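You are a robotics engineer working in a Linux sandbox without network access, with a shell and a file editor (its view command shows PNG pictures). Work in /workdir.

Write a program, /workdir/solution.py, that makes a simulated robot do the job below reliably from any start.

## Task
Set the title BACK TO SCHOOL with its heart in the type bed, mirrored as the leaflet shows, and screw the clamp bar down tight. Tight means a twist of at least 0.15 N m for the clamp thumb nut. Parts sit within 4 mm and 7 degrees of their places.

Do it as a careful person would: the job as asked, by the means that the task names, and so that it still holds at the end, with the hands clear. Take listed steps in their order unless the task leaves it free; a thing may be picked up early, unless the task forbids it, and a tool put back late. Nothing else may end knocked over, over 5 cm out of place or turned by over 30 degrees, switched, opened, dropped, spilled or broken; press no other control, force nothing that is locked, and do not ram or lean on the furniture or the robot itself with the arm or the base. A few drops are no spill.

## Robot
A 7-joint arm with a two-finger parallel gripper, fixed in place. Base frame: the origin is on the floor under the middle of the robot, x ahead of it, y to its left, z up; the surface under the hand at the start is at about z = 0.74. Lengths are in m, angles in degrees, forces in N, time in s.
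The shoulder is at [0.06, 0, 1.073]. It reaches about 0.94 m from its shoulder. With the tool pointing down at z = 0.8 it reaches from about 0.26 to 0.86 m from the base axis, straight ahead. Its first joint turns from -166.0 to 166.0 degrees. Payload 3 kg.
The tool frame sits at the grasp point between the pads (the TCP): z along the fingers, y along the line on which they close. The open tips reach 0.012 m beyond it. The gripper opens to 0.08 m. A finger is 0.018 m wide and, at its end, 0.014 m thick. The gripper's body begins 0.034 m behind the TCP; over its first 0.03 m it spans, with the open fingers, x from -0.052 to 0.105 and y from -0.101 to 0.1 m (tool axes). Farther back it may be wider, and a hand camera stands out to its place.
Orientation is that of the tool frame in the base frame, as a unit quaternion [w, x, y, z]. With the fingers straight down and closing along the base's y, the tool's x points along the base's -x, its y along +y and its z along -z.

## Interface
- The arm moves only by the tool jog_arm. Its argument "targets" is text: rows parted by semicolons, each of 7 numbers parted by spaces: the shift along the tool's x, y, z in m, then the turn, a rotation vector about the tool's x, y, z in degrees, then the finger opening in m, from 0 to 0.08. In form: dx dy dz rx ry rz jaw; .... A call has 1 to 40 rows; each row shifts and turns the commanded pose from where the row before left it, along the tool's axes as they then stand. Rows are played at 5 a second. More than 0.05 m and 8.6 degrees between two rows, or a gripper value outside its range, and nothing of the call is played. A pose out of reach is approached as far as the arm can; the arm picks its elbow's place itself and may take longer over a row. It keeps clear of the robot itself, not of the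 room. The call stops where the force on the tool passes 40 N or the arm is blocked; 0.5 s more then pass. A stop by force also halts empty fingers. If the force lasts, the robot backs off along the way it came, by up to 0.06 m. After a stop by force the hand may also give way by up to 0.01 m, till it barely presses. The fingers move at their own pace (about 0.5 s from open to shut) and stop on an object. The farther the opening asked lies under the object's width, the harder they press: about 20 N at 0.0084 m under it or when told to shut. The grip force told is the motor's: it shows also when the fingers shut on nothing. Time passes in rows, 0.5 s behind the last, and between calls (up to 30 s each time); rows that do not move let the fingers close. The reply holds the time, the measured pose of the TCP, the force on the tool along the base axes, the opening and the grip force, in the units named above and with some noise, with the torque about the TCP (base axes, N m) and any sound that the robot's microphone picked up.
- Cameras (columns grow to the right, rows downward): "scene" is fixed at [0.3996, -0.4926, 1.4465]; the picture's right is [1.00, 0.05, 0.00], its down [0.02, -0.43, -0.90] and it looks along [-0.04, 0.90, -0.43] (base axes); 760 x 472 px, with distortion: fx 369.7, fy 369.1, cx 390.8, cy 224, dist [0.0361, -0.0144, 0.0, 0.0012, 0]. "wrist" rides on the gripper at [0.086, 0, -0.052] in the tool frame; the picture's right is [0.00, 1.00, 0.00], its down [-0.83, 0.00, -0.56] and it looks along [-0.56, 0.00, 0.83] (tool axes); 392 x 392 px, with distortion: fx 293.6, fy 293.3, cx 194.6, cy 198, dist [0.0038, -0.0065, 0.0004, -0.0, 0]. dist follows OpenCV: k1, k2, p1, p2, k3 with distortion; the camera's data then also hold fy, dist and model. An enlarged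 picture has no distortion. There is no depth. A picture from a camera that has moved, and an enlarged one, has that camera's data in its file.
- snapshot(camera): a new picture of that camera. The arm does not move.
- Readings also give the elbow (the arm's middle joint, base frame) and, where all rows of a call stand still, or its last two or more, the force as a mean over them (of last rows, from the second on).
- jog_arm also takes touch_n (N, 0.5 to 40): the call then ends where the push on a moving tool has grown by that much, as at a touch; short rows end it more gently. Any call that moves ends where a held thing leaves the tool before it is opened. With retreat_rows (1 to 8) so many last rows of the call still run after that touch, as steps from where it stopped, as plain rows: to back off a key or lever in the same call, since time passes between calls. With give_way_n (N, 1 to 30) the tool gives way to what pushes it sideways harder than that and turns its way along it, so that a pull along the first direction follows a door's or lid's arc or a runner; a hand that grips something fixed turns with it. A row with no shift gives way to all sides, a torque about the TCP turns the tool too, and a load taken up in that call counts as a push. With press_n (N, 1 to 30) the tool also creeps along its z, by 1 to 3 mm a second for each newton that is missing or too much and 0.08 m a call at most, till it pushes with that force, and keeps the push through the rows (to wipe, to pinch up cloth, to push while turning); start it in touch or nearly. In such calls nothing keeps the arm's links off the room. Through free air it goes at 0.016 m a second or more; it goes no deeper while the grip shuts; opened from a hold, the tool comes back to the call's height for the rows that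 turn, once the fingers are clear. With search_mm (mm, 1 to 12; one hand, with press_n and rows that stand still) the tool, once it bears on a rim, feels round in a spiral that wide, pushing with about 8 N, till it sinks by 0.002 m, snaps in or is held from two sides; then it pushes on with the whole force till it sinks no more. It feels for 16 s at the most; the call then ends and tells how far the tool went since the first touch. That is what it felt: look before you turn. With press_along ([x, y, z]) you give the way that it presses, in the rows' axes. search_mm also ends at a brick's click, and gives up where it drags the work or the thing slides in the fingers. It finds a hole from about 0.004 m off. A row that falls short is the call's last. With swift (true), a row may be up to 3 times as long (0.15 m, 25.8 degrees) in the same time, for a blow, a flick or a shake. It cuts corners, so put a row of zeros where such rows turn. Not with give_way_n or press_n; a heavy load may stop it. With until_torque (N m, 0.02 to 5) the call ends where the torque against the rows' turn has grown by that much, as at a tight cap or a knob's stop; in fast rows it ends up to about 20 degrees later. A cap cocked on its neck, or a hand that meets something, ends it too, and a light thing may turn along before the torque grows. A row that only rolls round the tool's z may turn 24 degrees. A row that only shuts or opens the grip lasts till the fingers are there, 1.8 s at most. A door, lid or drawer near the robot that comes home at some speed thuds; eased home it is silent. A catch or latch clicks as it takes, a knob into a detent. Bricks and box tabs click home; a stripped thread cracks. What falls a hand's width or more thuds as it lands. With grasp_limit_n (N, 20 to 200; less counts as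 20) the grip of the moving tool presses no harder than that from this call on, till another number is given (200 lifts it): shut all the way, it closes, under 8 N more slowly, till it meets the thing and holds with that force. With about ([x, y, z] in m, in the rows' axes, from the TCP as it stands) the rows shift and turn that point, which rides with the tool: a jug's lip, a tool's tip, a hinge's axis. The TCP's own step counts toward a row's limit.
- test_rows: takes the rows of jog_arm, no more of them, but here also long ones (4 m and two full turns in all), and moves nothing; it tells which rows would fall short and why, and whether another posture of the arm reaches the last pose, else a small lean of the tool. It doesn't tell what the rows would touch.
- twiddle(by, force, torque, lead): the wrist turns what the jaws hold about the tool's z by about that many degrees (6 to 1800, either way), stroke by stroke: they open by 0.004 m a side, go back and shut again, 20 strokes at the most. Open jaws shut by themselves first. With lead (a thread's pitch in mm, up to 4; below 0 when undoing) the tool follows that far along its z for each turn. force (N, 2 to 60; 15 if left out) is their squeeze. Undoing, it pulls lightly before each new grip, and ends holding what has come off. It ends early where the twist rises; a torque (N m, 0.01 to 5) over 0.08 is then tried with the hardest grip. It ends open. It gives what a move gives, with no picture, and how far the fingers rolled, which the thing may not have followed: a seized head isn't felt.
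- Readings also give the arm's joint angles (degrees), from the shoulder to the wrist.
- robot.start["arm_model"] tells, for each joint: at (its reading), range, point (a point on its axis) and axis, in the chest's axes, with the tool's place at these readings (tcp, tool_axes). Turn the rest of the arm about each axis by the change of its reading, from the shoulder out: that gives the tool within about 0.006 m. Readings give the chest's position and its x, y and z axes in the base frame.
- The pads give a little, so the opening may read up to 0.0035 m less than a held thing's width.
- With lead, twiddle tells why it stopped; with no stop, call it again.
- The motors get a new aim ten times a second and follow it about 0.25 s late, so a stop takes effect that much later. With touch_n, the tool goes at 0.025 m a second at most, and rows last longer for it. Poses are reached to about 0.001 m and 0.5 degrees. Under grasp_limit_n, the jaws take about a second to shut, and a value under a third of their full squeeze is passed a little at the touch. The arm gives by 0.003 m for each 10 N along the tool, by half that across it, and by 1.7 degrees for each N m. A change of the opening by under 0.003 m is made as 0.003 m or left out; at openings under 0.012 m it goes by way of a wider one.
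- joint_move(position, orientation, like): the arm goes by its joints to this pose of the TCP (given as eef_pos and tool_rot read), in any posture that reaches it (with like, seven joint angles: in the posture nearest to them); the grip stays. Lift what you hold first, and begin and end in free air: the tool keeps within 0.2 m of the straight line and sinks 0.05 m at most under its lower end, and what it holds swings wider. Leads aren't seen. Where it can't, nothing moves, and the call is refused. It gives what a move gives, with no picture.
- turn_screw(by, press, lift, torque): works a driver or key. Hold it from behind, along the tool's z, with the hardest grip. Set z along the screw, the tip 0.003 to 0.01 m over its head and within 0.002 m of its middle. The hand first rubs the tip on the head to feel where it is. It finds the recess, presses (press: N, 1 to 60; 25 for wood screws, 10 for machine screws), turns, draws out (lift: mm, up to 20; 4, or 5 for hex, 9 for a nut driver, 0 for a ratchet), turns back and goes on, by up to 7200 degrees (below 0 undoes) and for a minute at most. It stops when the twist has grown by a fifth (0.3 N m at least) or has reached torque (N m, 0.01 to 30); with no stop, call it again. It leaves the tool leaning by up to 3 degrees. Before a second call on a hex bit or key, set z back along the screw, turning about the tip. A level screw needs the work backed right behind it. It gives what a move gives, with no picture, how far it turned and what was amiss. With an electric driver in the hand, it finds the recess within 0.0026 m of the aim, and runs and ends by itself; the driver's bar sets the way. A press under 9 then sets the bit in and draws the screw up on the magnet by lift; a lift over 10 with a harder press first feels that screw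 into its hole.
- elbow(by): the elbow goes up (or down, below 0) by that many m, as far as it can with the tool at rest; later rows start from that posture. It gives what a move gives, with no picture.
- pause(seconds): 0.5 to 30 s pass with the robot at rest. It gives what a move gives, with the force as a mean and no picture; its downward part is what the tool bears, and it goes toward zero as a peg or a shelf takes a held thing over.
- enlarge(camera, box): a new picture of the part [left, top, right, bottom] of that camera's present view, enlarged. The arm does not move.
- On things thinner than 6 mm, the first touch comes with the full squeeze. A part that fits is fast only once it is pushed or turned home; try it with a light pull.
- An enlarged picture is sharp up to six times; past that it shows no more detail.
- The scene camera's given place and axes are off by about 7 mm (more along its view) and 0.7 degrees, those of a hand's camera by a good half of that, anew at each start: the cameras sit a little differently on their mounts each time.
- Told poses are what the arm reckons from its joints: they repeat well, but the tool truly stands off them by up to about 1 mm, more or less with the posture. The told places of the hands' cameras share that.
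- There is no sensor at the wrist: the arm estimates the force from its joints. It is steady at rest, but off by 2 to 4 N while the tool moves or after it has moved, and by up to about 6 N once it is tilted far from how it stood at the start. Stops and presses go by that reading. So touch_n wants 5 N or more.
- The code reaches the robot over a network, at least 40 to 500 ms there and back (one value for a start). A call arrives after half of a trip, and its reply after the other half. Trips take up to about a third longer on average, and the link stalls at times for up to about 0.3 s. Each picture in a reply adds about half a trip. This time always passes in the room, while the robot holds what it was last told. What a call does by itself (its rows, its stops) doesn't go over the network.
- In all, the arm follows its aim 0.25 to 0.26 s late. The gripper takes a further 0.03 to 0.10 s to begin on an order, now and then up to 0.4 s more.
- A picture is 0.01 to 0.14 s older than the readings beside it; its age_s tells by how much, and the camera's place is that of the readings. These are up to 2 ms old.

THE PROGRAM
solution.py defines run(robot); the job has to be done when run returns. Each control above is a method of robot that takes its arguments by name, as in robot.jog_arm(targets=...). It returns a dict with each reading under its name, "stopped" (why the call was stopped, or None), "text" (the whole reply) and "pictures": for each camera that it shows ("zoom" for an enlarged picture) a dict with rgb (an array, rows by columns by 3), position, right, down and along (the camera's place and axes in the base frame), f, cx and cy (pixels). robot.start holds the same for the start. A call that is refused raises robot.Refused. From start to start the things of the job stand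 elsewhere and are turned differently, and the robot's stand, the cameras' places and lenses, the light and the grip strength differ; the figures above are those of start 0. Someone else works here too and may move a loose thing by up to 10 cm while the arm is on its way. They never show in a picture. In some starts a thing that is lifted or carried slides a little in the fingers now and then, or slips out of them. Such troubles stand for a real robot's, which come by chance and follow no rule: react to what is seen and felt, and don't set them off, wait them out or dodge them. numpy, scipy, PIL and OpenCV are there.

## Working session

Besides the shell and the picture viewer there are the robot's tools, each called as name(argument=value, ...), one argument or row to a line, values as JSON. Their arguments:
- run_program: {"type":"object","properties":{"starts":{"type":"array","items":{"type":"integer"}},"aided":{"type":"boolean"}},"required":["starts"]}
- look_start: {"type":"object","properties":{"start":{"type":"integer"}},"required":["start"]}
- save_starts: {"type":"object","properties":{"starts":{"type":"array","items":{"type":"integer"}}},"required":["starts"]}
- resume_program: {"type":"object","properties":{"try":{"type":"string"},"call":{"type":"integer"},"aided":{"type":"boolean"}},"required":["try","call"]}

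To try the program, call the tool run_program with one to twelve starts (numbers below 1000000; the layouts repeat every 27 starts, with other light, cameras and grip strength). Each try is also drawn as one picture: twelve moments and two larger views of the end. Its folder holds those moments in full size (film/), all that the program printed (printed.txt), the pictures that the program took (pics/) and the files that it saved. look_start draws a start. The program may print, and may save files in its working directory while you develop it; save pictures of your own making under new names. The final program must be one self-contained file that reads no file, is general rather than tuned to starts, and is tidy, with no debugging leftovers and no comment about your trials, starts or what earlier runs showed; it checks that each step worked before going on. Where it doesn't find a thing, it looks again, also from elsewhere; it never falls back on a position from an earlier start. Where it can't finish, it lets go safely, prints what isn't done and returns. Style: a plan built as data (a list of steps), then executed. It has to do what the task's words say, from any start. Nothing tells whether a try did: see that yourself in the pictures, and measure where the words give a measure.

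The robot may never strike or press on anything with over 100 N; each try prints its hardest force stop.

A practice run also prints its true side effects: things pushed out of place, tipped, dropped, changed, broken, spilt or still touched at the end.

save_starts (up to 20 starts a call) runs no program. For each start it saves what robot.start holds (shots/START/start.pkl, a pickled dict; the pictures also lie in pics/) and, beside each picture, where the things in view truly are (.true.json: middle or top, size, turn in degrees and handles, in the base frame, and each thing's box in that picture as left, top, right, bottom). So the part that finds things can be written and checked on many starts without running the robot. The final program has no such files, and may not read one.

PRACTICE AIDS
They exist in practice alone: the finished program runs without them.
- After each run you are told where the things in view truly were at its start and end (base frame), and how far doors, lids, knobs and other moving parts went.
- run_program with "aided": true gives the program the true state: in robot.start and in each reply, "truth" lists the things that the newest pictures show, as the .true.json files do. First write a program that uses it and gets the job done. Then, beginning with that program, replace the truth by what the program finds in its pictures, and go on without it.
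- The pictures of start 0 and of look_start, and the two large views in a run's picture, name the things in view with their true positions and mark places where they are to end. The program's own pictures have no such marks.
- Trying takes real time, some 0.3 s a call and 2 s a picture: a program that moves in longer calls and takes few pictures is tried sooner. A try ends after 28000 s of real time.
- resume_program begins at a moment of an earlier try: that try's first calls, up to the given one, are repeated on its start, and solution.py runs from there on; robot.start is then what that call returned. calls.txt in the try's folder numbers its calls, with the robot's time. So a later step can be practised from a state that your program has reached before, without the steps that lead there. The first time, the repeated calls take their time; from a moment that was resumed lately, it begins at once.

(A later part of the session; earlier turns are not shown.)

```bash
cd /workdir && cat src/00_head* src/10_parts* src/20_geometry* src/30_vision*
```

```text
"""Sets BACK (heart) TO / SCHOOL, mirrored, in the type bed, lays the clamp bar on and screws it down."""

import copy
import itertools
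from dataclasses import dataclass

import cv2
import numpy as np
from numpy.linalg import inv, norm
from scipy.ndimage import gaussian_filter1d, maximum_filter1d
from scipy.spatial.transform import Rotation

MM = 0.001
X, Y, Z = np.eye(3)

CAMERA_MOUNT = np.array([[0, -0.826797, -0.5625, 0.08635],
                         [1, 0, 0, 0],
                         [0, -0.5625, 0.826797, -0.0519],
                         [0, 0, 0, 1]])


CAMERA_SLANT = 34.2
SHOULDER = np.array([0.06, 0.0, 1.073])
WRIST_BEHIND, WRIST_ASIDE = 0.207, 0.088
ROLL_MIDDLE = -45.0
NEAREST, LONGEST_STRETCH = 0.33, 0.716
PITCH_RANGE = (-25, 45)
JAW_OPEN, JAW_LOOKING, JAW_RAKING = 0.08, 0.07, 0.012
STROKE = 66.0
TABLE = 0.74


# --------------------------------------------------------------------------------------
# The kit and the hand (lengths in mm; a part's frame lies in the middle of its underside)
# --------------------------------------------------------------------------------------

# The raised, mirrored letters as seen from above: outlines and holes, in tenths of a mm.
GLYPHS = {
    "A": "-26,100 -76,-62 -90,-62 -90,-100 -18,-100 -18,-62 -36,-62 -28,-36 28,-36 36,-62 18,-62 18,-100 "
         "90,-100 90,-62 76,-62 26,100 | 0,56 17,1 -17,1",
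    "B": "70,100 -20,100 -38,95 -50,86 -61,72 -68,51 -68,31 -64,15 -54,1 -63,-12 -68,-24 -70,-39 -68,-56 "
         "-61,-75 -51,-87 -38,-96 -20,-100 70,-100 70,-62 52,-62 52,62 70,62 | 14,-18 14,-62 -16,-62 -24,-58 "
         "-29,-50 -30,-36 -25,-24 -15,-18 | 14,62 14,20 -13,20 -23,25 -28,34 -28,46 -23,56 -13,62",
    "C": "0,100 -24,98 -34,92 -48,81 -72,80 -72,37 -39,37 -22,55 -9,59 0,59 10,55 27,39 33,26 37,3 34,-22 "
         "26,-41 11,-55 -2,-59 -17,-57 -30,-47 -41,-30 -75,-43 -66,-65 -51,-83 -29,-96 -9,-100 8,-99 23,-95 "
         "38,-85 50,-74 68,-42 75,-8 74,15 64,52 42,81 17,97",
    "H": "-87,100 -87,62 -71,62 -71,-62 -87,-62 -87,-100 -19,-100 -19,-62 -35,-62 -35,-14 35,-14 35,-62 "
         "19,-62 19,-100 88,-100 88,-62 71,-62 71,62 88,62 88,100 19,100 19,62 35,62 35,22 -35,22 -35,62 "
         "-19,62 -19,100",
    "K": "-85,100 -85,62 -73,62 -17,4 -71,-62 -85,-62 -85,-100 -26,-100 -26,-62 29,3 29,-62 11,-62 11,-100 "
         "85,-100 85,-62 67,-62 67,62 85,62 85,100 11,100 11,62 29,62 29,8 -26,62 -26,100",
    "L": "68,100 -5,100 -5,62 13,62 13,-62 -30,-62 -30,-25 -67,-25 -67,-100 68,-100 68,-62 50,-62 50,62 68,62",
    "O": "0,100 25,95 48,81 67,59 78,31 83,0 78,-31 67,-59 48,-81 25,-95 0,-100 -25,-95 -48,-81 -67,-59 "
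         "-78,-31 -82,0 -78,31 -67,59 -48,81 -25,95 | 0,60 17,55 31,42 40,23 43,0 40,-23 31,-42 17,-55 0,-60 "
         "-17,-55 -31,-42 -40,-23 -43,0 -40,23 -31,42 -17,55",
    "S": "-8,100 -25,96 -43,83 -53,68 -65,68 -65,29 -25,29 -23,41 -19,50 -12,56 -2,60 11,58 20,47 20,39 10,29 "
         "-37,11 -51,0 -58,-11 -62,-22 -63,-45 -60,-62 -55,-73 -43,-86 -23,-97 -4,-100 23,-95 42,-82 53,-67 "
         "65,-67 65,-28 25,-28 22,-44 13,-57 4,-61 -7,-60 -17,-55 -21,-48 -22,-38 -17,-30 -9,-25 28,-11 46,1 "
         "53,10 59,24 61,53 53,76 39,90 16,99",
    "T": "80,100 -80,100 -80,38 -42,38 -42,62 -20,62 -20,-62 -38,-62 -38,-100 38,-100 38,-62 20,-62 20,62 "
         "42,62 42,38 80,38",
    "heart": "0,51 -9,66 -20,74 -33,79 -49,80 -62,78 -78,69 -91,53 -95,37 -93,23 -86,9 -76,-3 -22,-49 -11,-61 "
             "0,-80 11,-61 22,-49 76,-3 86,9 93,23 95,37 91,53 78,69 62,78 49,80 33,79 20,74 9,66",
    "E": "73,100 -72,100 -72,31 -33,31 -33,62 12,62 12,20 -23,20 -23,-19 12,-19 12,-62 -33,-62 -33,-29 "
         "-72,-29 -72,-100 73,-100 73,-62 54,-62 54,62 73,62",
    "N": "93,100 35,100 -36,-26 -36,62 -23,62 -23,100 -92,100 -92,62 -77,62 -77,-100 -35,-100 36,26 36,-62 "
         "23,-62 23,-100 93,-100 93,-62 77,-62 77,62 93,62",
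}
SIDE_BEARING = 1.25
FOOT_HALF, FOOT_TOP, BODY_HALF, BODY_TOP, GLYPH_TOP = 15.0, 5.0, 12.0, 21.0, 23.0

BED_HALF, BED_TOP, POCKET_FLOOR, POCKET_HALF = (125.0, 46.0), 16.5, 11.5, 15.5
POCKETS = {"long": (21.0, 68.0), "short": (-21.0, 55.0)}  # y of the middle line, half the length
ROW_SLACK = 3.0
STUD_X, STUD_RADIUS, STUD_TIP, STUD_TOP = 106.0, 3.0, 2.0, 30.0
BAR_HALF, TAB_TOP, BACK_HALF, BAR_TOP, HOLE_RADIUS = (120.0, 8.0), 4.0, 86.0, 13.0, 3.5
BEVEL, BACK_BEVEL = 0.15, 0.38
MAT_HALF, MAT_TOP = (380.0, 160.0), 6.0
THREAD_PITCH, THREAD_LENGTH = 1.0, 6.0
NUT_RADIUS, NUT_FACE, NUT_BORE, NUT_COLLAR, NUT_TOP = 11.0, 10.09, 3.3, 3.0, 11.0

FINGERTIP = 12.0
# Edges of a fingertip that the hand camera sees; y counts outward from the pad.
FINGER_LINES = [((8.53, 9.40, 9.80), (8.41, 9.43, -3.85)), ((7.98, 13.95, 10.28), (8.53, 9.40, 9.80)),
                ((8.53, 9.40, 9.80), (8.66, 0.81, 9.31)), ((8.57, 8.03, -5.77), (-9.28, 7.96, -5.87)),
                ((-8.56, 7.59, -5.79), (-8.71, -0.01, -5.51)), ((8.42, 14.31, 8.39), (8.44, 14.39, -5.79)),
                ((-9.28, 7.96, -5.87), (-10.18, 14.02, -16.40))]
FINGER_BOXES = [((-9, 0, -6), (9, 14.4, FINGERTIP)), ((-11.5, 7.5, -19), (11.5, 22, -6)),
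                ((-11.5, 12, -34), (11.5, 28, -19))]
HAND_BOXES = [((-20, -101, -100), (20, 101, -34)), ((-52, -17, -92), (-20, 17, -43)),
              ((20, -15, -100), (107, 15, -58)), ((76, -15, -58), (100, 15, -44)),
              ((-60, -60, -260), (60, 60, -100))]

# Around the mat, in its frame (m): where parts may lie, and what the hand keeps out of (origin, lean, box).
WORK_AREA = ((-0.56, -0.44), (0.56, 0.18))
KEEP_OUT = {"leaflet": ((0, 0.18, 0), -27, (-0.27, 0, 0), (0.25, 0.1, 0.33)),
            "tray": ((0.48, 0, 0), 0, (0, -0.16, 0), (0.3, 0.16, 0.09)),
            "back wall": ((0, 0.36, 0), 0, (-1, 0, 0), (1, 0.1, 1)),
            "side wall": ((-0.66, 0, 0), 0, (-0.1, -1, 0), (0, 1, 1))}


# --------------------------------------------------------------------------------------
# Poses (4 x 4 matrices) and boxes
# --------------------------------------------------------------------------------------


def pose_of(position=(0, 0, 0), rotation=None):
    pose = np.eye(4)
    pose[:3, 3] = position
    if rotation is not None:
        pose[:3, :3] = rotation
    return pose


def turn(axis, degrees):
    return Rotation.from_rotvec(np.radians(degrees) * np.asarray(axis, float)).as_matrix()


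def from_twist(twist):
    return pose_of(twist[:3], Rotation.from_rotvec(twist[3:]).as_matrix())


def to_twist(pose):
    return np.r_[pose[:3, 3], Rotation.from_matrix(pose[:3, :3]).as_rotvec()]


def apply(pose, points):
    return np.asarray(points, float) @ pose[:3, :3].T + pose[:3, 3]


def shifted(pose, shift):
    return pose_of(shift) @ pose


def unit(vectors):
    return vectors / np.maximum(norm(vectors, axis=-1, keepdims=True), 1e-12)


def heading(vector):
    return np.degrees(np.arctan2(vector[1], vector[0]))


def wrap(angle, period=360.0):
    return (angle + period / 2) % period - period / 2


def angle_between(a, b):
    return np.degrees(np.arctan2(norm(np.cross(a, b)), np.dot(a, b)))


def swing(a, b):
    """The shortest rotation that takes direction a to direction b."""
    return turn(unit(np.cross(a, b)), angle_between(a, b))


def levelled(pose, within):
    """The pose set upright if it leans by less than so many degrees."""
    if angle_between(pose[:3, 2], Z) > within:
        return pose
    return pose_of(pose[:3, 3], swing(pose[:3, 2], Z) @ pose[:3, :3])


def box_edges(low, high):
    """The twelve edges of a box, each with the normals of the two faces that meet there."""
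    bounds, axes = np.array([low, high], float), np.eye(3)
    for along, i, j in itertools.product(range(3), (0, 1), (0, 1)):
        a, b = (along + 1) % 3, (along + 2) % 3
        ends = bounds.copy()
        ends[:, a], ends[:, b] = bounds[i, a], bounds[j, b]
        yield ends, axes[a] * (2 * i - 1), axes[b] * (2 * j - 1)


def box_corners(low, high):
    return np.array(list(itertools.product(*zip(low, high))), float)


def box_distance(points, low, high):
    return norm(np.maximum(0, np.maximum(np.subtract(low, points), np.subtract(points, high))), axis=-1)


def behind_box(points, eye, low, high):
    """Tells for each point whether the box hides it from the eye."""
    way = eye - points
    way = np.where(np.abs(way) < 1e-9, 1e-9, way)
    a, b = (np.asarray(low) - points) / way, (np.asarray(high) - points) / way
    return np.maximum(np.minimum(a, b).max(1), 0) < np.minimum(np.maximum(a, b).min(1), 1)


def along_lines(lines, spacing, trim=0.0):
    """Sample points on straight lines, and the direction of the line at each."""
    points, tangents = [np.zeros((0, 3))], [np.zeros((0, 3))]
    for a, b in np.asarray(lines, float):
        length, way = norm(b - a), unit(b - a)
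        count = max(1, round((length - 2 * trim) / spacing))
        at = trim + (np.arange(count) + 0.5) / count * (length - 2 * trim)
        points.append(a + at[:, None] * way)
        tangents.append(np.tile(way, (count, 1)))
    return np.vstack(points), np.vstack(tangents)


def along_circle(centre, radius, count):
    angle = np.linspace(0, 2 * np.pi, count, endpoint=False)
    outward = np.c_[np.cos(angle), np.sin(angle), np.zeros(count)]
    return centre + radius * outward, np.cross(Z, outward)


def joined(*samples):
    return np.vstack([s[0] for s in samples]), np.vstack([s[1] for s in samples])


def box_gaps(first, second):
    """How far each box (pose, low, high) of one list is at least from each of another; below 0 they overlap."""
    def unpack(boxes):
        poses, lows, highs = (np.array(column) for column in zip(*boxes))
        axes = poses[:, :3, :3].transpose(0, 2, 1)
        return poses[:, :3, 3] + np.einsum("nk,nki->ni", (lows + highs) / 2, axes), axes, (highs - lows) / 2

    (centre_a, axes_a, half_a), (centre_b, axes_b, half_b) = unpack(first), unpack(second)
    apart = centre_b[None] - centre_a[:, None]
    gaps = norm(apart, axis=2) - norm(half_a, axis=1)[:, None] - norm(half_b, axis=1)
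    i, j = np.nonzero(gaps < 0.04)
    crosses = np.cross(axes_a[i, :, None], axes_b[j, None]).reshape(-1, 9, 3)
    ways = np.concatenate([axes_a[i], axes_b[j], unit(crosses + 1e-6 * Z)], axis=1)
    spans = np.concatenate([axes_a[i] * half_a[i, :, None], axes_b[j] * half_b[j, :, None]], axis=1)
    reach = np.abs(ways @ spans.transpose(0, 2, 1)).sum(2)
    gaps[i, j] = (np.abs(np.einsum("nwi,ni->nw", ways, apart[i, j])) - reach).max(1)
    return gaps


HALF_TURN = pose_of(rotation=turn(Z, 180))


# --------------------------------------------------------------------------------------
# Pictures, and fitting a shape's edges to them
# --------------------------------------------------------------------------------------


class View:
    """An undistorted picture with the pose of the camera that took it."""

    def __init__(self, picture, correction=np.eye(4), cast=0.0):
        self.rgb = np.asarray(picture["rgb"])
        self.size = np.array(self.rgb.shape[1::-1])
        self.f = picture["f"]
        self.centre = np.array([picture["cx"], picture["cy"]]) - 0.5
        u, _, v = np.linalg.svd(np.array([picture[k] for k in ("right", "down", "along")]).T)
        self.told = pose_of(picture["position"], u @ v)
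        self.pose = self.told @ correction
        self.tool = self.told @ inv(CAMERA_MOUNT)
        self.smooth = cv2.GaussianBlur(self.rgb.astype(np.float32), (0, 0), 0.7)
        logs = np.log(self.smooth + 8)
        self.redness = logs[..., 0] - logs[..., 1]
        self.warmth = logs[..., 1] - logs[..., 2] + 0.12 * (logs[..., 1] - np.log(200)) - cast
        self.red = self.redness > 0.58
        self.teal = (self.redness < -0.15) & (self.smooth[..., 1] > 30)
        self.brass = (self.warmth > 0.62) & ~self.red
        self.wood = (self.warmth > 0.21) & ~self.red & ~self.brass
        self.screens = []  # boxes (pose, low, high) that hide whatever lies behind them

    def behind(self, boxes):
        """The same view with more screens."""
        view = copy.copy(self)
        view.screens = self.screens + boxes
        return view

    @property
    def eye(self):
        return self.pose[:3, 3]

    def project(self, points):
        local = (np.asarray(points, float) - self.eye) @ self.pose[:3, :3]
        return local[..., :2] / np.maximum(local[..., 2:], 1e-3) * self.f + self.centre

    def onto_plane(self, pixels, point, normal=Z):
        flat = (np.asarray(pixels, float) - self.centre) / self.f
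        rays = flat @ self.pose[:3, :2].T + self.pose[:3, 2]
        return self.eye + rays * (np.dot(point - self.eye, normal) / (rays @ normal))[..., None]

    def shows(self, points, margin=3):
        points = np.atleast_2d(points)
        pixels = self.project(points)
        shown = ((pixels >= margin) & (pixels <= self.size - 1 - margin)).all(1)
        for pose, low, high in self.screens:
            back = inv(pose)
            shown &= ~behind_box(apply(back, points), apply(back, self.eye), low, high)
        return shown

    def outline(self, boxes):
        """The mask of the pixels that these boxes cover."""
        mask = np.zeros(self.rgb.shape[:2], np.uint8)
        for pose, low, high in boxes:
            pixels = np.clip(self.project(apply(pose, box_corners(low, high))), -2e4, 2e4)
            cv2.fillConvexPoly(mask, cv2.convexHull(np.round(pixels).astype(np.int32)), 1)
        return mask > 0

    def scale(self, point):
        """Pixels per metre at a point."""
        return self.f / max(0.02, np.dot(point - self.eye, self.pose[:3, 2]))


def sample(image, pixels):
    pixels = pixels.astype(np.float32)
    return cv2.remap(image, pixels[..., 0], pixels[..., 1], cv2.INTER_LINEAR, borderMode=cv2.BORDER_REPLICATE)


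def blobs(mask, least=1):
    """The pixels (column, row) of each connected part of a mask, largest first."""
    count, labels, stats, _ = cv2.connectedComponentsWithStats(mask.astype(np.uint8))
    order = sorted(range(1, count), key=lambda k: -stats[k, cv2.CC_STAT_AREA])
    return [np.argwhere(labels == k)[:, ::-1] for k in order if stats[k, cv2.CC_STAT_AREA] >= least]


class EdgeSearch:
    """What a view shows near one kind of a shape's lines: colour steps, dark grooves or the borders of red."""

    KINDS = ("edges", "grooves", "borders")

    def __init__(self, view, shape, pose, reach, kind):
        points, tangents = getattr(shape, kind)(apply(inv(pose), view.eye))
        shown = view.shows(apply(pose, points))
        self.view, self.points = view, points[shown]
        if not shown.any():
            return
        world = apply(pose, self.points)
        self.scales = view.f / ((world - view.eye) @ view.pose[:3, 2])
        self.pixels = view.project(world)
        along = unit(view.project(world + 1e-4 * tangents[shown] @ pose[:3, :3].T) - self.pixels)
        self.across = along[:, ::-1] * [1, -1]
        half = int(np.clip(reach * np.median(self.scales), 3, 80)) + 4
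        offsets = np.arange(-half, half + 1.0)
        line = self.pixels[:, None] + self.across[:, None] * offsets[:, None]
        colours = np.mean([sample(view.smooth, line + k * along[:, None]) for k in (-3, -1.5, 0, 1.5, 3)], axis=0)
        if kind == "grooves":
            width = max(0.8, 0.3 * MM * np.median(self.scales))
            step = np.maximum(0, np.diff(gaussian_filter1d(colours.sum(2), width), 2) * (1 + width**2))
        else:
            step = norm(colours[:, 2:] - colours[:, :-2], axis=2)
        before, here, after = step[:, :-2], step[:, 1:-1], step[:, 2:]
        peak = (here >= before) & (here > after) & (here > 0.2 * maximum_filter1d(here, 11))
        if kind == "borders":
            redness = sample(view.redness, line)
            inside, outside = redness[:, 4:], redness[:, :-4]
            peak &= (inside > 0.45) & (outside < 0.6) & (inside > outside + 0.15)
        faint = 2.0 + 0.03 * colours.mean(axis=(1, 2))[:, None]
        strength = np.where(peak, here**2 / (here**2 + faint**2) * np.minimum(here / (8 * faint), 1) ** 0.5, 0)
        at = offsets[2:-2] + 0.5 * (before - after) / np.where(peak, before - 2 * here + after, -1e9)
        best = np.argsort(-strength, axis=1)[:, :8]
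        self.strength = np.take_along_axis(strength, best, 1)
        self.at = np.take_along_axis(at, best, 1)

    def offsets(self, pose):
        return ((self.view.project(apply(pose, self.points)) - self.pixels) * self.across).sum(1)

    def match(self, pose, spread):
        """For each sample: how far off its edge lies, in pixels, and how surely there is one."""
        gaps = self.at - self.offsets(pose)[:, None]
        width = np.maximum(spread * self.scales, 0.8)[:, None]
        weights = self.strength * np.exp(-0.5 * (gaps / width) ** 2)
        total = weights.sum(1)
        return (weights * gaps).sum(1) / (total + 1e-9), total / (total + 0.12)

    def slopes(self, pose):
        here = self.offsets(pose)
        return np.column_stack([(self.offsets(pose @ nudge) - here) / 1e-5 for nudge in NUDGES])


NUDGES = [from_twist(1e-5 * row) for row in np.eye(6)]


def fit_edges(views, shape, pose, doubt, spreads):
    """Moves a shape from a guessed pose until its edges lie on those in the views.

    doubt tells how far off the guess may be (mm along, then degrees about, the shape's axes);
    spreads tells, round by round, how far from its edge a sample may lie (mm).
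    Returns the pose and the share of the shape's edges that the views bear out.
    """
    guess = pose
    stiffness = np.diag(1 / np.r_[np.multiply(doubt[:3], MM), np.radians(doubt[3:])] ** 2)
    support = 0.0
    for spread in np.multiply(spreads, MM):
        searches = [EdgeSearch(view, shape, pose, 3 * spread, kind) for view in views for kind in EdgeSearch.KINDS]
        searches = [search for search in searches if len(search.points)]
        if sum(len(search.points) for search in searches) < 20:
            return pose, 0.0
        slopes = [search.slopes(pose) for search in searches]
        for _ in range(5):
            matrix, pull, sureness = stiffness.copy(), stiffness @ to_twist(inv(pose) @ guess), []
            for search, slope in zip(searches, slopes):
                gap, sure = search.match(pose, spread)
                weight = sure / np.maximum(spread * search.scales, 1.0) ** 2
                matrix += slope.T @ (slope * weight[:, None])
                pull += slope.T @ (gap * weight)
                sureness.append(sure)
            pose = pose @ from_twist(np.linalg.solve(matrix, pull))
            support = float(np.concatenate(sureness).mean())
    return pose, support


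def best_fit(views, shape, guesses, doubt, spreads):
    return max((fit_edges(views, shape, guess, doubt, spreads) for guess in guesses), key=lambda fit: fit[1])
```

```bash
cd /workdir && cat src/40_shapes* src/45_finding*
```

```text
# --------------------------------------------------------------------------------------
# Shapes: the solid boxes of each thing, and the edges that an eye sees of it
# --------------------------------------------------------------------------------------


class Pinch:
    """Two opposite faces of a box (mm) that the pads may take, and a box whose faces they must keep off."""

    def __init__(self, axis, box, keep_off=None):
        self.axis = np.eye(3)[axis]
        self.centre, self.width = np.mean(box, axis=0) * MM, np.ptp(box, axis=0)[axis] * MM
        self.faces = self._faces(axis, *box)
        self.keep_off = np.vstack(self._faces(axis, *keep_off)) if keep_off else np.zeros((0, 3))

    @staticmethod
    def _faces(axis, low, high):
        steps = [np.arange(a + 0.5, b, 1.0) for a, b in zip(low, high)]
        return MM * np.array([list(itertools.product(*steps[:axis], [at], *steps[axis + 1:]))
                              for at in (low[axis], high[axis])])


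class Shape:
    name = "thing"
    twins = (np.eye(4),)  # turns that leave it looking the same
    misfits = tuple(itertools.product((0, -6, 6, -12, 12, -17, 17), (0, -12, 12, -22, 22)))  # of a grip: roll, skew

    def __init__(self, boxes):
        self.boxes = np.array(boxes, float) * MM
        self.corners = np.vstack([box_corners(*box) for box in self.boxes])
        self.middle = (self.corners.min(0) + self.corners.max(0)) / 2

    @staticmethod
    def box_lines(boxes, eye, bevel=BEVEL):
        return [ends - bevel * MM * (a + b) for box in boxes for ends, a, b in box_edges(*box)
                if max(unit(eye - ends[0]) @ a, unit(eye - ends[0]) @ b) > 0.05]

    @staticmethod
    def unhidden(samples, boxes, eye):
        points, tangents = samples
        hidden = np.any([behind_box(points, eye, low + 0.3 * MM, high - 0.3 * MM) for low, high in boxes], axis=0)
        return points[~hidden], tangents[~hidden]

    def grooves(self, _eye):
        return along_lines([], MM)

    def borders(self, _eye):
        return along_lines([], MM)

    def at(self, pose, margin=0.0):
        return [(pose, low - margin, high + margin) for low, high in self.boxes]

    def resting(self, rotation, point):
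        """The pose in which it stands, turned so, with its middle over a point of the floor."""
        middle, lowest = rotation @ self.middle, (self.corners @ rotation[2]).min()
        return pose_of(point - [middle[0], middle[1], lowest], rotation)


def cylinder_sides(centre, radius, low, high, eye):
    aside = radius * unit(np.cross(Z, eye - centre))
    return [(centre + side * aside + low * Z, centre + side * aside + high * Z) for side in (-1, 1)]


class Block(Shape):
    def __init__(self, name):
        self.name = name
        self.loops = [np.array([[*map(int, pair.split(",")), 0] for pair in loop.split()]) * 0.1 * MM
                      for loop in GLYPHS[name].split("|")]
        inked = np.ptp(self.loops[0][:, 0]) / 2 / MM
        half = inked + SIDE_BEARING
        self.width = 2 * half * MM
        foot = (-half, -FOOT_HALF, 0), (half, FOOT_HALF, FOOT_TOP)
        body = (-half, -BODY_HALF, FOOT_TOP), (half, BODY_HALF, BODY_TOP)
        super().__init__([foot, body, ((-inked, -10, BODY_TOP), (inked, 10, GLYPH_TOP))])
        self.pinches = [Pinch(1, body, keep_off=foot), Pinch(0, ((-half, -BODY_HALF, 2), body[1]))]
        if name == "O":
            self.twins = (np.eye(4), HALF_TURN)
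        self.ink = cv2.fillPoly(np.zeros((301, 301), np.uint8), [self._cells(loop) for loop in self.loops], 1)
        lines = [line for loop in self.loops for line in zip(loop, np.roll(loop, -1, axis=0))]
        self.rim, tangents = along_lines(lines, 0.8 * MM, 0.2 * MM)
        normals = np.cross(tangents, Z)
        self.outward = np.where(self._inked(self.rim + 0.3 * MM * normals)[:, None], -normals, normals)

    @staticmethod
    def _cells(points):
        return np.clip(np.round(points[:, :2] / (0.1 * MM)) + 150, 0, 300).astype(np.int32)

    def _inked(self, points):
        cells = self._cells(points)
        return self.ink[cells[:, 1], cells[:, 0]] > 0

    def borders(self, eye):
        """Where red meets wood: at the foot of the walls that face the eye, else at their top."""
        way = eye - self.rim - BODY_TOP * MM * Z
        slope = way / np.maximum(way[:, 2:], 1e-4)
        facing = ((slope * self.outward).sum(1) > 0)[:, None]
        seen = unit(way)[:, 2] > 0.1
        for rise in (0.7, 1.4, 2.0):
            seen &= ~self._inked(self.rim + MM * (0.4 * self.outward + np.where(facing, rise, -rise) * slope))
        points = self.rim + np.where(facing, BODY_TOP, GLYPH_TOP) * MM * Z
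        return points[seen], np.cross(Z, self.outward[seen])

    def edges(self, eye):
        return self.unhidden(along_lines(self.box_lines(self.boxes[:2], eye), 1.2 * MM, MM), self.boxes, eye)


class Bed(Shape):
    name = "bed"

    def __init__(self):
        x, y = BED_HALF
        studs = [((at - STUD_RADIUS, -STUD_RADIUS, BED_TOP), (at + STUD_RADIUS, STUD_RADIUS, STUD_TOP))
                 for at in (-STUD_X, STUD_X)]
        super().__init__([((-x, -y, 0), (x, y, BED_TOP))] + studs)
        self.seams, self.rims = [], []
        for (middle, half), side in itertools.product(POCKETS.values(), (-1, 1)):
            wall, end = middle + side * POCKET_HALF, side * half
            self.seams += [MM * np.array([(k * half, wall, BED_TOP), (k * x, wall, BED_TOP)]) for k in (-1, 1)]
            self.rims += [(MM * np.array([(k * half, wall, BED_TOP) for k in (-1, 1)]), -side * Y, 3 * MM),
                          (MM * np.array([(end, middle + k * POCKET_HALF, BED_TOP) for k in (-1, 1)]), -side * X, MM)]

    def _pocket_walls(self, eye, thin):
        """A pocket's wall shows as a dark line when seen edge on or from behind, else as a step at its rim."""
        for ends, inward, spacing in self.rims:
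            way = eye - ends.mean(0)
            depth = (BED_TOP - POCKET_FLOOR) * MM * (way @ inward > 0)
            if thin == (depth * (way @ inward) < 1.2 * MM * way[2]):
                yield along_lines([ends - BEVEL * MM * (inward + Z) - thin * 0.4 * depth * Z], spacing, 2 * MM)

    def grooves(self, eye):
        seams = along_lines(self.seams - BEVEL * MM * Z, 2 * MM, 2 * MM)
        return self.unhidden(joined(seams, *self._pocket_walls(eye, True)), self.boxes[1:], eye)

    def edges(self, eye):
        samples = [along_lines(self.box_lines(self.boxes[:1], eye), 3 * MM, 2 * MM), *self._pocket_walls(eye, False)]
        for foot in np.outer((-STUD_X, STUD_X), MM * X):
            sides = cylinder_sides(foot, STUD_RADIUS * MM, BED_TOP * MM, STUD_TOP * MM, eye)
            samples += [along_lines(sides, 1.5 * MM, MM),
                        along_circle(foot + STUD_TOP * MM * Z, STUD_TIP * MM, 16)]
        return joined(*samples)


class Bar(Shape):
    name = "bar"
    twins = (np.eye(4), HALF_TURN)
    misfits = tuple(itertools.product(range(-9, 10, 3), (0, -8, 8)))

    def __init__(self):
        x, y = BAR_HALF
        super().__init__([((-x, -y, 0), (x, y, TAB_TOP)), ((-BACK_HALF, -y, 0), (BACK_HALF, y, BAR_TOP))])
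        self.pinches = [Pinch(1, ((at - 12, -y, 0), (at + 12, y, BAR_TOP))) for at in (0, 20)]

    def edges(self, eye):
        points, tangents = along_lines(self.box_lines(self.boxes[:1], eye, 0), 2 * MM, 2 * MM)
        on_tab = np.abs(points[:, 0]) > BACK_HALF * MM
        holes = [along_circle(np.array([at, 0, TAB_TOP]) * MM, HOLE_RADIUS * MM, 16) for at in (-STUD_X, STUD_X)]
        back = along_lines(self.box_lines(self.boxes[1:], eye, BACK_BEVEL), 2.5 * MM, MM)
        return self.unhidden(joined((points[on_tab], tangents[on_tab]), back, *holes), self.boxes, eye)


class Nut(Shape):
    name = "nut"
    twins = tuple(pose_of(rotation=turn(Z, yaw)) for yaw in range(0, 360, 15))
    misfits = ((0, 0),)

    def __init__(self):
        super().__init__([((-NUT_RADIUS, -NUT_RADIUS, 0), (NUT_RADIUS, NUT_RADIUS, NUT_TOP))])
        self.corners = np.vstack([along_circle(z * MM * Z, NUT_RADIUS * MM, 16)[0] for z in (0, NUT_TOP)])
        self.pinches = [Pinch(1, ((-6, -NUT_RADIUS, 0), (6, NUT_RADIUS, NUT_TOP)))]

    def edges(self, eye):
        top = NUT_TOP * MM * Z
        points, tangents = along_circle(NUT_COLLAR * MM * Z, (NUT_RADIUS - 0.15) * MM, 48)
        near = (unit(points) * unit(eye - points)).sum(1) > 0.15
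        sides = cylinder_sides(np.zeros(3), NUT_RADIUS * MM, NUT_COLLAR * MM, (NUT_TOP - 1) * MM, eye)
        return joined(along_circle(top, NUT_FACE * MM, 48), along_circle(top, NUT_BORE * MM, 32),
                      (points[near], tangents[near]), along_lines(sides, MM, 0.5 * MM))


class Mat(Shape):
    def __init__(self):
        x, y = MAT_HALF
        super().__init__([((-x, -y, 0), (x, y, MAT_TOP))])

    def edges(self, _eye):
        return along_lines([ends for ends, a, b in box_edges(*self.boxes[0]) if (a + b)[2] > 0], 8 * MM, 5 * MM)


class Fingers(Shape):
    def __init__(self, opening):
        super().__init__(np.divide(finger_boxes(opening), MM))
        self.lines = [(np.multiply(line, MM) + opening / 2 * Y) * [1, side, 1]
                      for line in FINGER_LINES for side in (-1, 1)]

    def edges(self, _eye):
        return along_lines(self.lines, 0.7 * MM, 1.3 * MM)


def finger_boxes(opening):
    return [np.sort((np.multiply(box, MM) + opening / 2 * Y) * [1, side, 1], axis=0)
            for box in FINGER_BOXES for side in (-1, 1)]


BLOCKS = {name: Block(name) for name in GLYPHS}
BED, BAR, NUT, MAT = Bed(), Bar(), Nut(), Mat()
HAND = Shape(HAND_BOXES)
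REST = Shape([((-4.5, -9.5, 0), (4.5, 9.5, 8.5))])  # one of the wooden rests of the bar, square to the mat
LUMP = Shape([((-17, -17, 0), (17, 17, 26))])  # anything that has not been recognised


# --------------------------------------------------------------------------------------
# Recognising things in pictures
# --------------------------------------------------------------------------------------


@dataclass(eq=False)
class Thing:
    shape: Shape
    pose: np.ndarray
    match: float = 1.0  # how well the picture bore it out, 0 to 1
    legible: bool = True  # false for a block whose letter faces away
    placed: bool = False
    snag: tuple = (0, 0, 0)  # the line along which the fingers last failed to take it

    @property
    def middle(self):
        return apply(self.pose, self.shape.middle)

    @property
    def corners(self):
        return apply(self.pose, self.shape.corners)

    @property
    def boxes(self):
        return self.shape.at(self.pose)


def find_mat(view):
    """The cutting mat's rough pose, with y pointing away from the robot."""
    teal = cv2.morphologyEx(view.teal.astype(np.uint8), cv2.MORPH_CLOSE, np.ones((3, 3)))
    patches = [view.onto_plane(blob, (TABLE + MAT_TOP * MM) * Z)[:, :2].astype(np.float32)
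               for blob in blobs(teal, 50)]
    points = np.zeros((0, 2), np.float32)
    for patch in patches:
        more = np.vstack([points, patch])
        if (np.sort(cv2.minAreaRect(more)[1]) < np.sort(MAT_HALF) * 2 * MM + 0.05).all():
            points = more
    if len(points) < 500:
        return None
    centre, (width, height), angle = cv2.minAreaRect(points)
    outward = heading(centre) - 90
    return pose_of([*centre, TABLE], turn(Z, outward + wrap(angle + 90 * (width < height) - outward, 180)))


class Patch:
    """The red and the wooden pixels around a point, for comparing with a block's silhouette."""

    def __init__(self, view, point, cells):
        self.view, self.cells = view, cells
        self.step = 0.056 * view.scale(point) / cells
        self.origin = view.project(point) - self.step * cells / 2
        pixels = self.origin + self.step * np.dstack(np.meshgrid(*[np.arange(cells)] * 2))
        self.red, self.whole, hidden = (sample(mask.astype(np.float32), pixels) > 0.5
                                        for mask in (view.red, view.red | view.wood, view.outline(view.screens)))
        self.shown = ~hidden & ((pixels >= 0) & (pixels < view.size)).all(2)
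        self.whole = self._middle_part(self.whole & self.shown)
        self.red &= self.whole
        self.red_weight = min(0.7, 12 * self.red.mean() + 0.05)

    def _middle_part(self, mask):
        brush = np.ones((self.cells // 30 | 1,) * 2, np.uint8)
        solid = cv2.morphologyEx(mask.astype(np.uint8), cv2.MORPH_CLOSE, brush)
        count, labels = cv2.connectedComponents(cv2.morphologyEx(solid, cv2.MORPH_OPEN, brush))
        inner = labels[self.cells // 3:-self.cells // 3, self.cells // 3:-self.cells // 3]
        return (labels == 1 + np.bincount(inner.ravel(), minlength=count + 1)[1:].argmax()) & self.shown

    def _fixed(self, pose, points):
        return np.round((self.view.project(apply(pose, points)) - self.origin) / self.step * 16).astype(np.int32)

    def paint(self, block, pose):
        canvas = np.zeros((self.cells, self.cells), np.uint8)
        layers = [([cv2.convexHull(self._fixed(pose, block.corners[k:k + 8]))], 1) for k in (0, 8)]
        foot, top = ([self._fixed(pose, loop + z * MM * Z) for loop in block.loops] for z in (BODY_TOP, GLYPH_TOP))
        layers += [([a + (b - a) * k // 4 for a, b in zip(foot, top)], 2) for k in range(5)]
        for outlines, colour in layers if facing(self.view, pose) > 0 else layers[::-1]:
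            cv2.fillPoly(canvas, outlines, colour, shift=4)
        return (canvas == 2) & self.shown, (canvas > 0) & self.shown

    def centred(self, block, pose):
        """The pose shifted, at its height, until the silhouette lies on what is seen."""
        layer = 0 if facing(self.view, pose) > 0.3 else 1
        moments = [cv2.moments(masks[layer].view(np.uint8), True)
                   for masks in ((self.red, self.whole), self.paint(block, pose))]
        if not (moments[0]["m00"] and moments[1]["m00"]):
            return pose
        seen, painted = (np.array([m["m10"], m["m01"]]) / m["m00"] for m in moments)
        middle = apply(pose, block.middle)
        moved = self.view.onto_plane(self.view.project(middle) + self.step * (seen - painted), middle)
        return shifted(pose, moved - middle)

    def likeness(self, block, pose):
        slack = 0.004 * self.cells**2
        red, whole = ((np.count_nonzero(a & b) + slack) / (np.count_nonzero(a | b) + slack)
                      for a, b in zip(self.paint(block, pose), (self.red, self.whole)))
        return self.red_weight * red + (1 - self.red_weight) * whole


def facing(view, pose):
    """The cosine of the angle under which a view sees a block's letter."""
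    return unit(view.eye - apply(pose, GLYPH_TOP * MM * Z)) @ pose[:3, 2]


def standing(ups, step):
    return [turn(Z, yaw) @ (swing(up, Z) if np.any(up[:2]) else turn(X, 90 - 90 * up[2]))
            for up in np.array(ups, float) for yaw in range(0, 360, step)]


UPRIGHT = standing([Z], 8)
TIPPED = standing([turn(Z, way) @ turn(X, 20) @ Z for way in range(0, 360, 45)], 12)
TOPPLED = standing([up for up in itertools.product((-1, 0, 1), repeat=3) if 0 < np.count_nonzero(up) < 3], 12)
GOOD_MATCH, FAIR_MATCH = 0.78, 0.62


def fit_block(view, block, guess, spreads=(1.5, 0.9, 0.5, 0.3, 0.2)):
    pose, support = fit_edges([view], block, guess, (6, 6, 6, 8, 8, 8), spreads)
    likeness = Patch(view, apply(pose, block.middle), 224).likeness(block, pose)
    return Thing(block, pose, (likeness + support) / 2, bool(facing(view, pose) > 0.4))


def polish(view, thing):
    """Fits a block again from poses rocked about its letter, for as long as that does better."""
    top = pose_of(GLYPH_TOP * MM * Z)
    rocks = [top @ pose_of(rotation=turn(turn(Z, way) @ X, 7)) @ inv(top) for way in range(0, 360, 60)]
    while True:
        best = max((fit_block(view, thing.shape, thing.pose @ rock, (0.6, 0.4, 0.3, 0.2)) for rock in rocks),
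                   key=lambda fit: fit.match)
        if best.match < thing.match + 0.005:
            return thing
        thing = best


def reread(view, thing):
    """Tries every letter, both ways up, in a block's place."""
    fits = [fit_block(view, block, thing.pose @ way, (0.4, 0.2, 0.12))
            for block in BLOCKS.values() for way in (np.eye(4), HALF_TURN)]
    return max(fits, key=lambda fit: fit.match)


def recognise_block(view, ground, blocks):
    """The block, out of these, that best explains what stands over a point of the floor."""
    patch, best = Patch(view, ground + 0.013 * Z, 84), None
    for rotations in (UPRIGHT, TIPPED, TOPPLED):
        guesses = [(block, patch.centred(block, block.resting(rotation, ground)))
                   for block in blocks for rotation in rotations]
        guesses.sort(key=lambda guess: -patch.likeness(*guess))
        fits = sorted((fit_block(view, *guess) for guess in guesses[:16]), key=lambda fit: -fit.match)
        best = max([polish(view, fit) for fit in fits[:2]] + [best] * bool(best), key=lambda fit: fit.match)
        if best.match > GOOD_MATCH and best.legible:
            break
    return best


def recognise_nut(view, ground):
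    rotations = [np.eye(3)] + [turn(Z, yaw) @ turn(X, tilt) for tilt in (20, 90) for yaw in range(0, 360, 30)]
    fits = [fit_nut(view, NUT.resting(rotation, ground)) for rotation in rotations]
    return max(fits, key=lambda fit: fit.match + 0.05 * fit.pose[2, 2] ** 20)


def fit_nut(view, guess):
    pose, support = fit_edges([view], NUT, guess, (6, 6, 6, 5, 5, 0.1), (2.5, 1.5, 0.9, 0.5, 0.3, 0.2))
    ring = apply(pose, along_circle(NUT_TOP * MM * Z, 0.85 * NUT_FACE * MM, 36)[0])
    ring = ring[view.shows(ring)]
    brass = sample(view.brass.astype(np.float32), view.project(ring)[None]).mean() if len(ring) else 0
    return Thing(NUT, pose, 0.7 * support + 0.3 * brass)


def steel_places(views, shape, mat, skip):
    """Rough poses where the views show a dark, cold patch of this shape's size, likeliest first."""
    cell = 0.004
    x, y = np.meshgrid(*(np.arange(low, high, cell) for low, high in zip(*WORK_AREA)))
    points = apply(mat, np.dstack([x, y, np.full_like(x, 0.017)]))
    votes, seen = np.zeros(x.shape), np.zeros(x.shape)
    for view in views:
        steel = np.where(view.teal, view.warmth < -0.14, view.warmth < 0.0) & ~view.red & ~view.outline(skip)
        shown = view.shows(points.reshape(-1, 3)).reshape(x.shape)
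        votes += shown * (2 * sample(steel.astype(np.float32), view.project(points)) - 1)
        seen += shown
    steel = (votes / np.maximum(seen, 1)).astype(np.float32)
    offsets = np.dstack(np.meshgrid(*[np.arange(-38, 39) * cell] * 2))
    yaws, scores = np.arange(0, 180, 2), []
    for yaw in yaws:
        outside = box_distance(offsets @ turn(Z, yaw)[:2, :2], *shape.boxes[0, :, :2])
        core, rim = outside == 0, (outside > cell) & (outside < 3.5 * cell)
        scores.append(cv2.filter2D(steel, -1, core / core.sum() - rim / rim.sum(), borderType=cv2.BORDER_CONSTANT))
    score, yaw = np.max(scores, axis=0), yaws[np.argmax(scores, axis=0)]
    for _ in range(3):
        at = np.unravel_index(score.argmax(), score.shape)
        if score[at] > 0.7:
            yield pose_of([*points[at][:2], TABLE + MAT_TOP * MM], mat[:3, :3] @ turn(Z, yaw[at]))
        score[np.hypot(x - x[at], y - y[at]) < 0.03] = 0


def fit_steel(views, shape, guess, spreads, shifts=(0,), ways=(np.eye(4),)):
    """Fits the bed or the bar, starting from several places (mm) across and along it."""
    guesses = [guess @ way @ pose_of([x * MM, y * MM, 0]) for way in ways for x in shifts for y in shifts]
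    return Thing(shape, *best_fit(views, shape, guesses, (6, 6, 4, 3 if shape is BED else 0.01, 3, 3), spreads))
```

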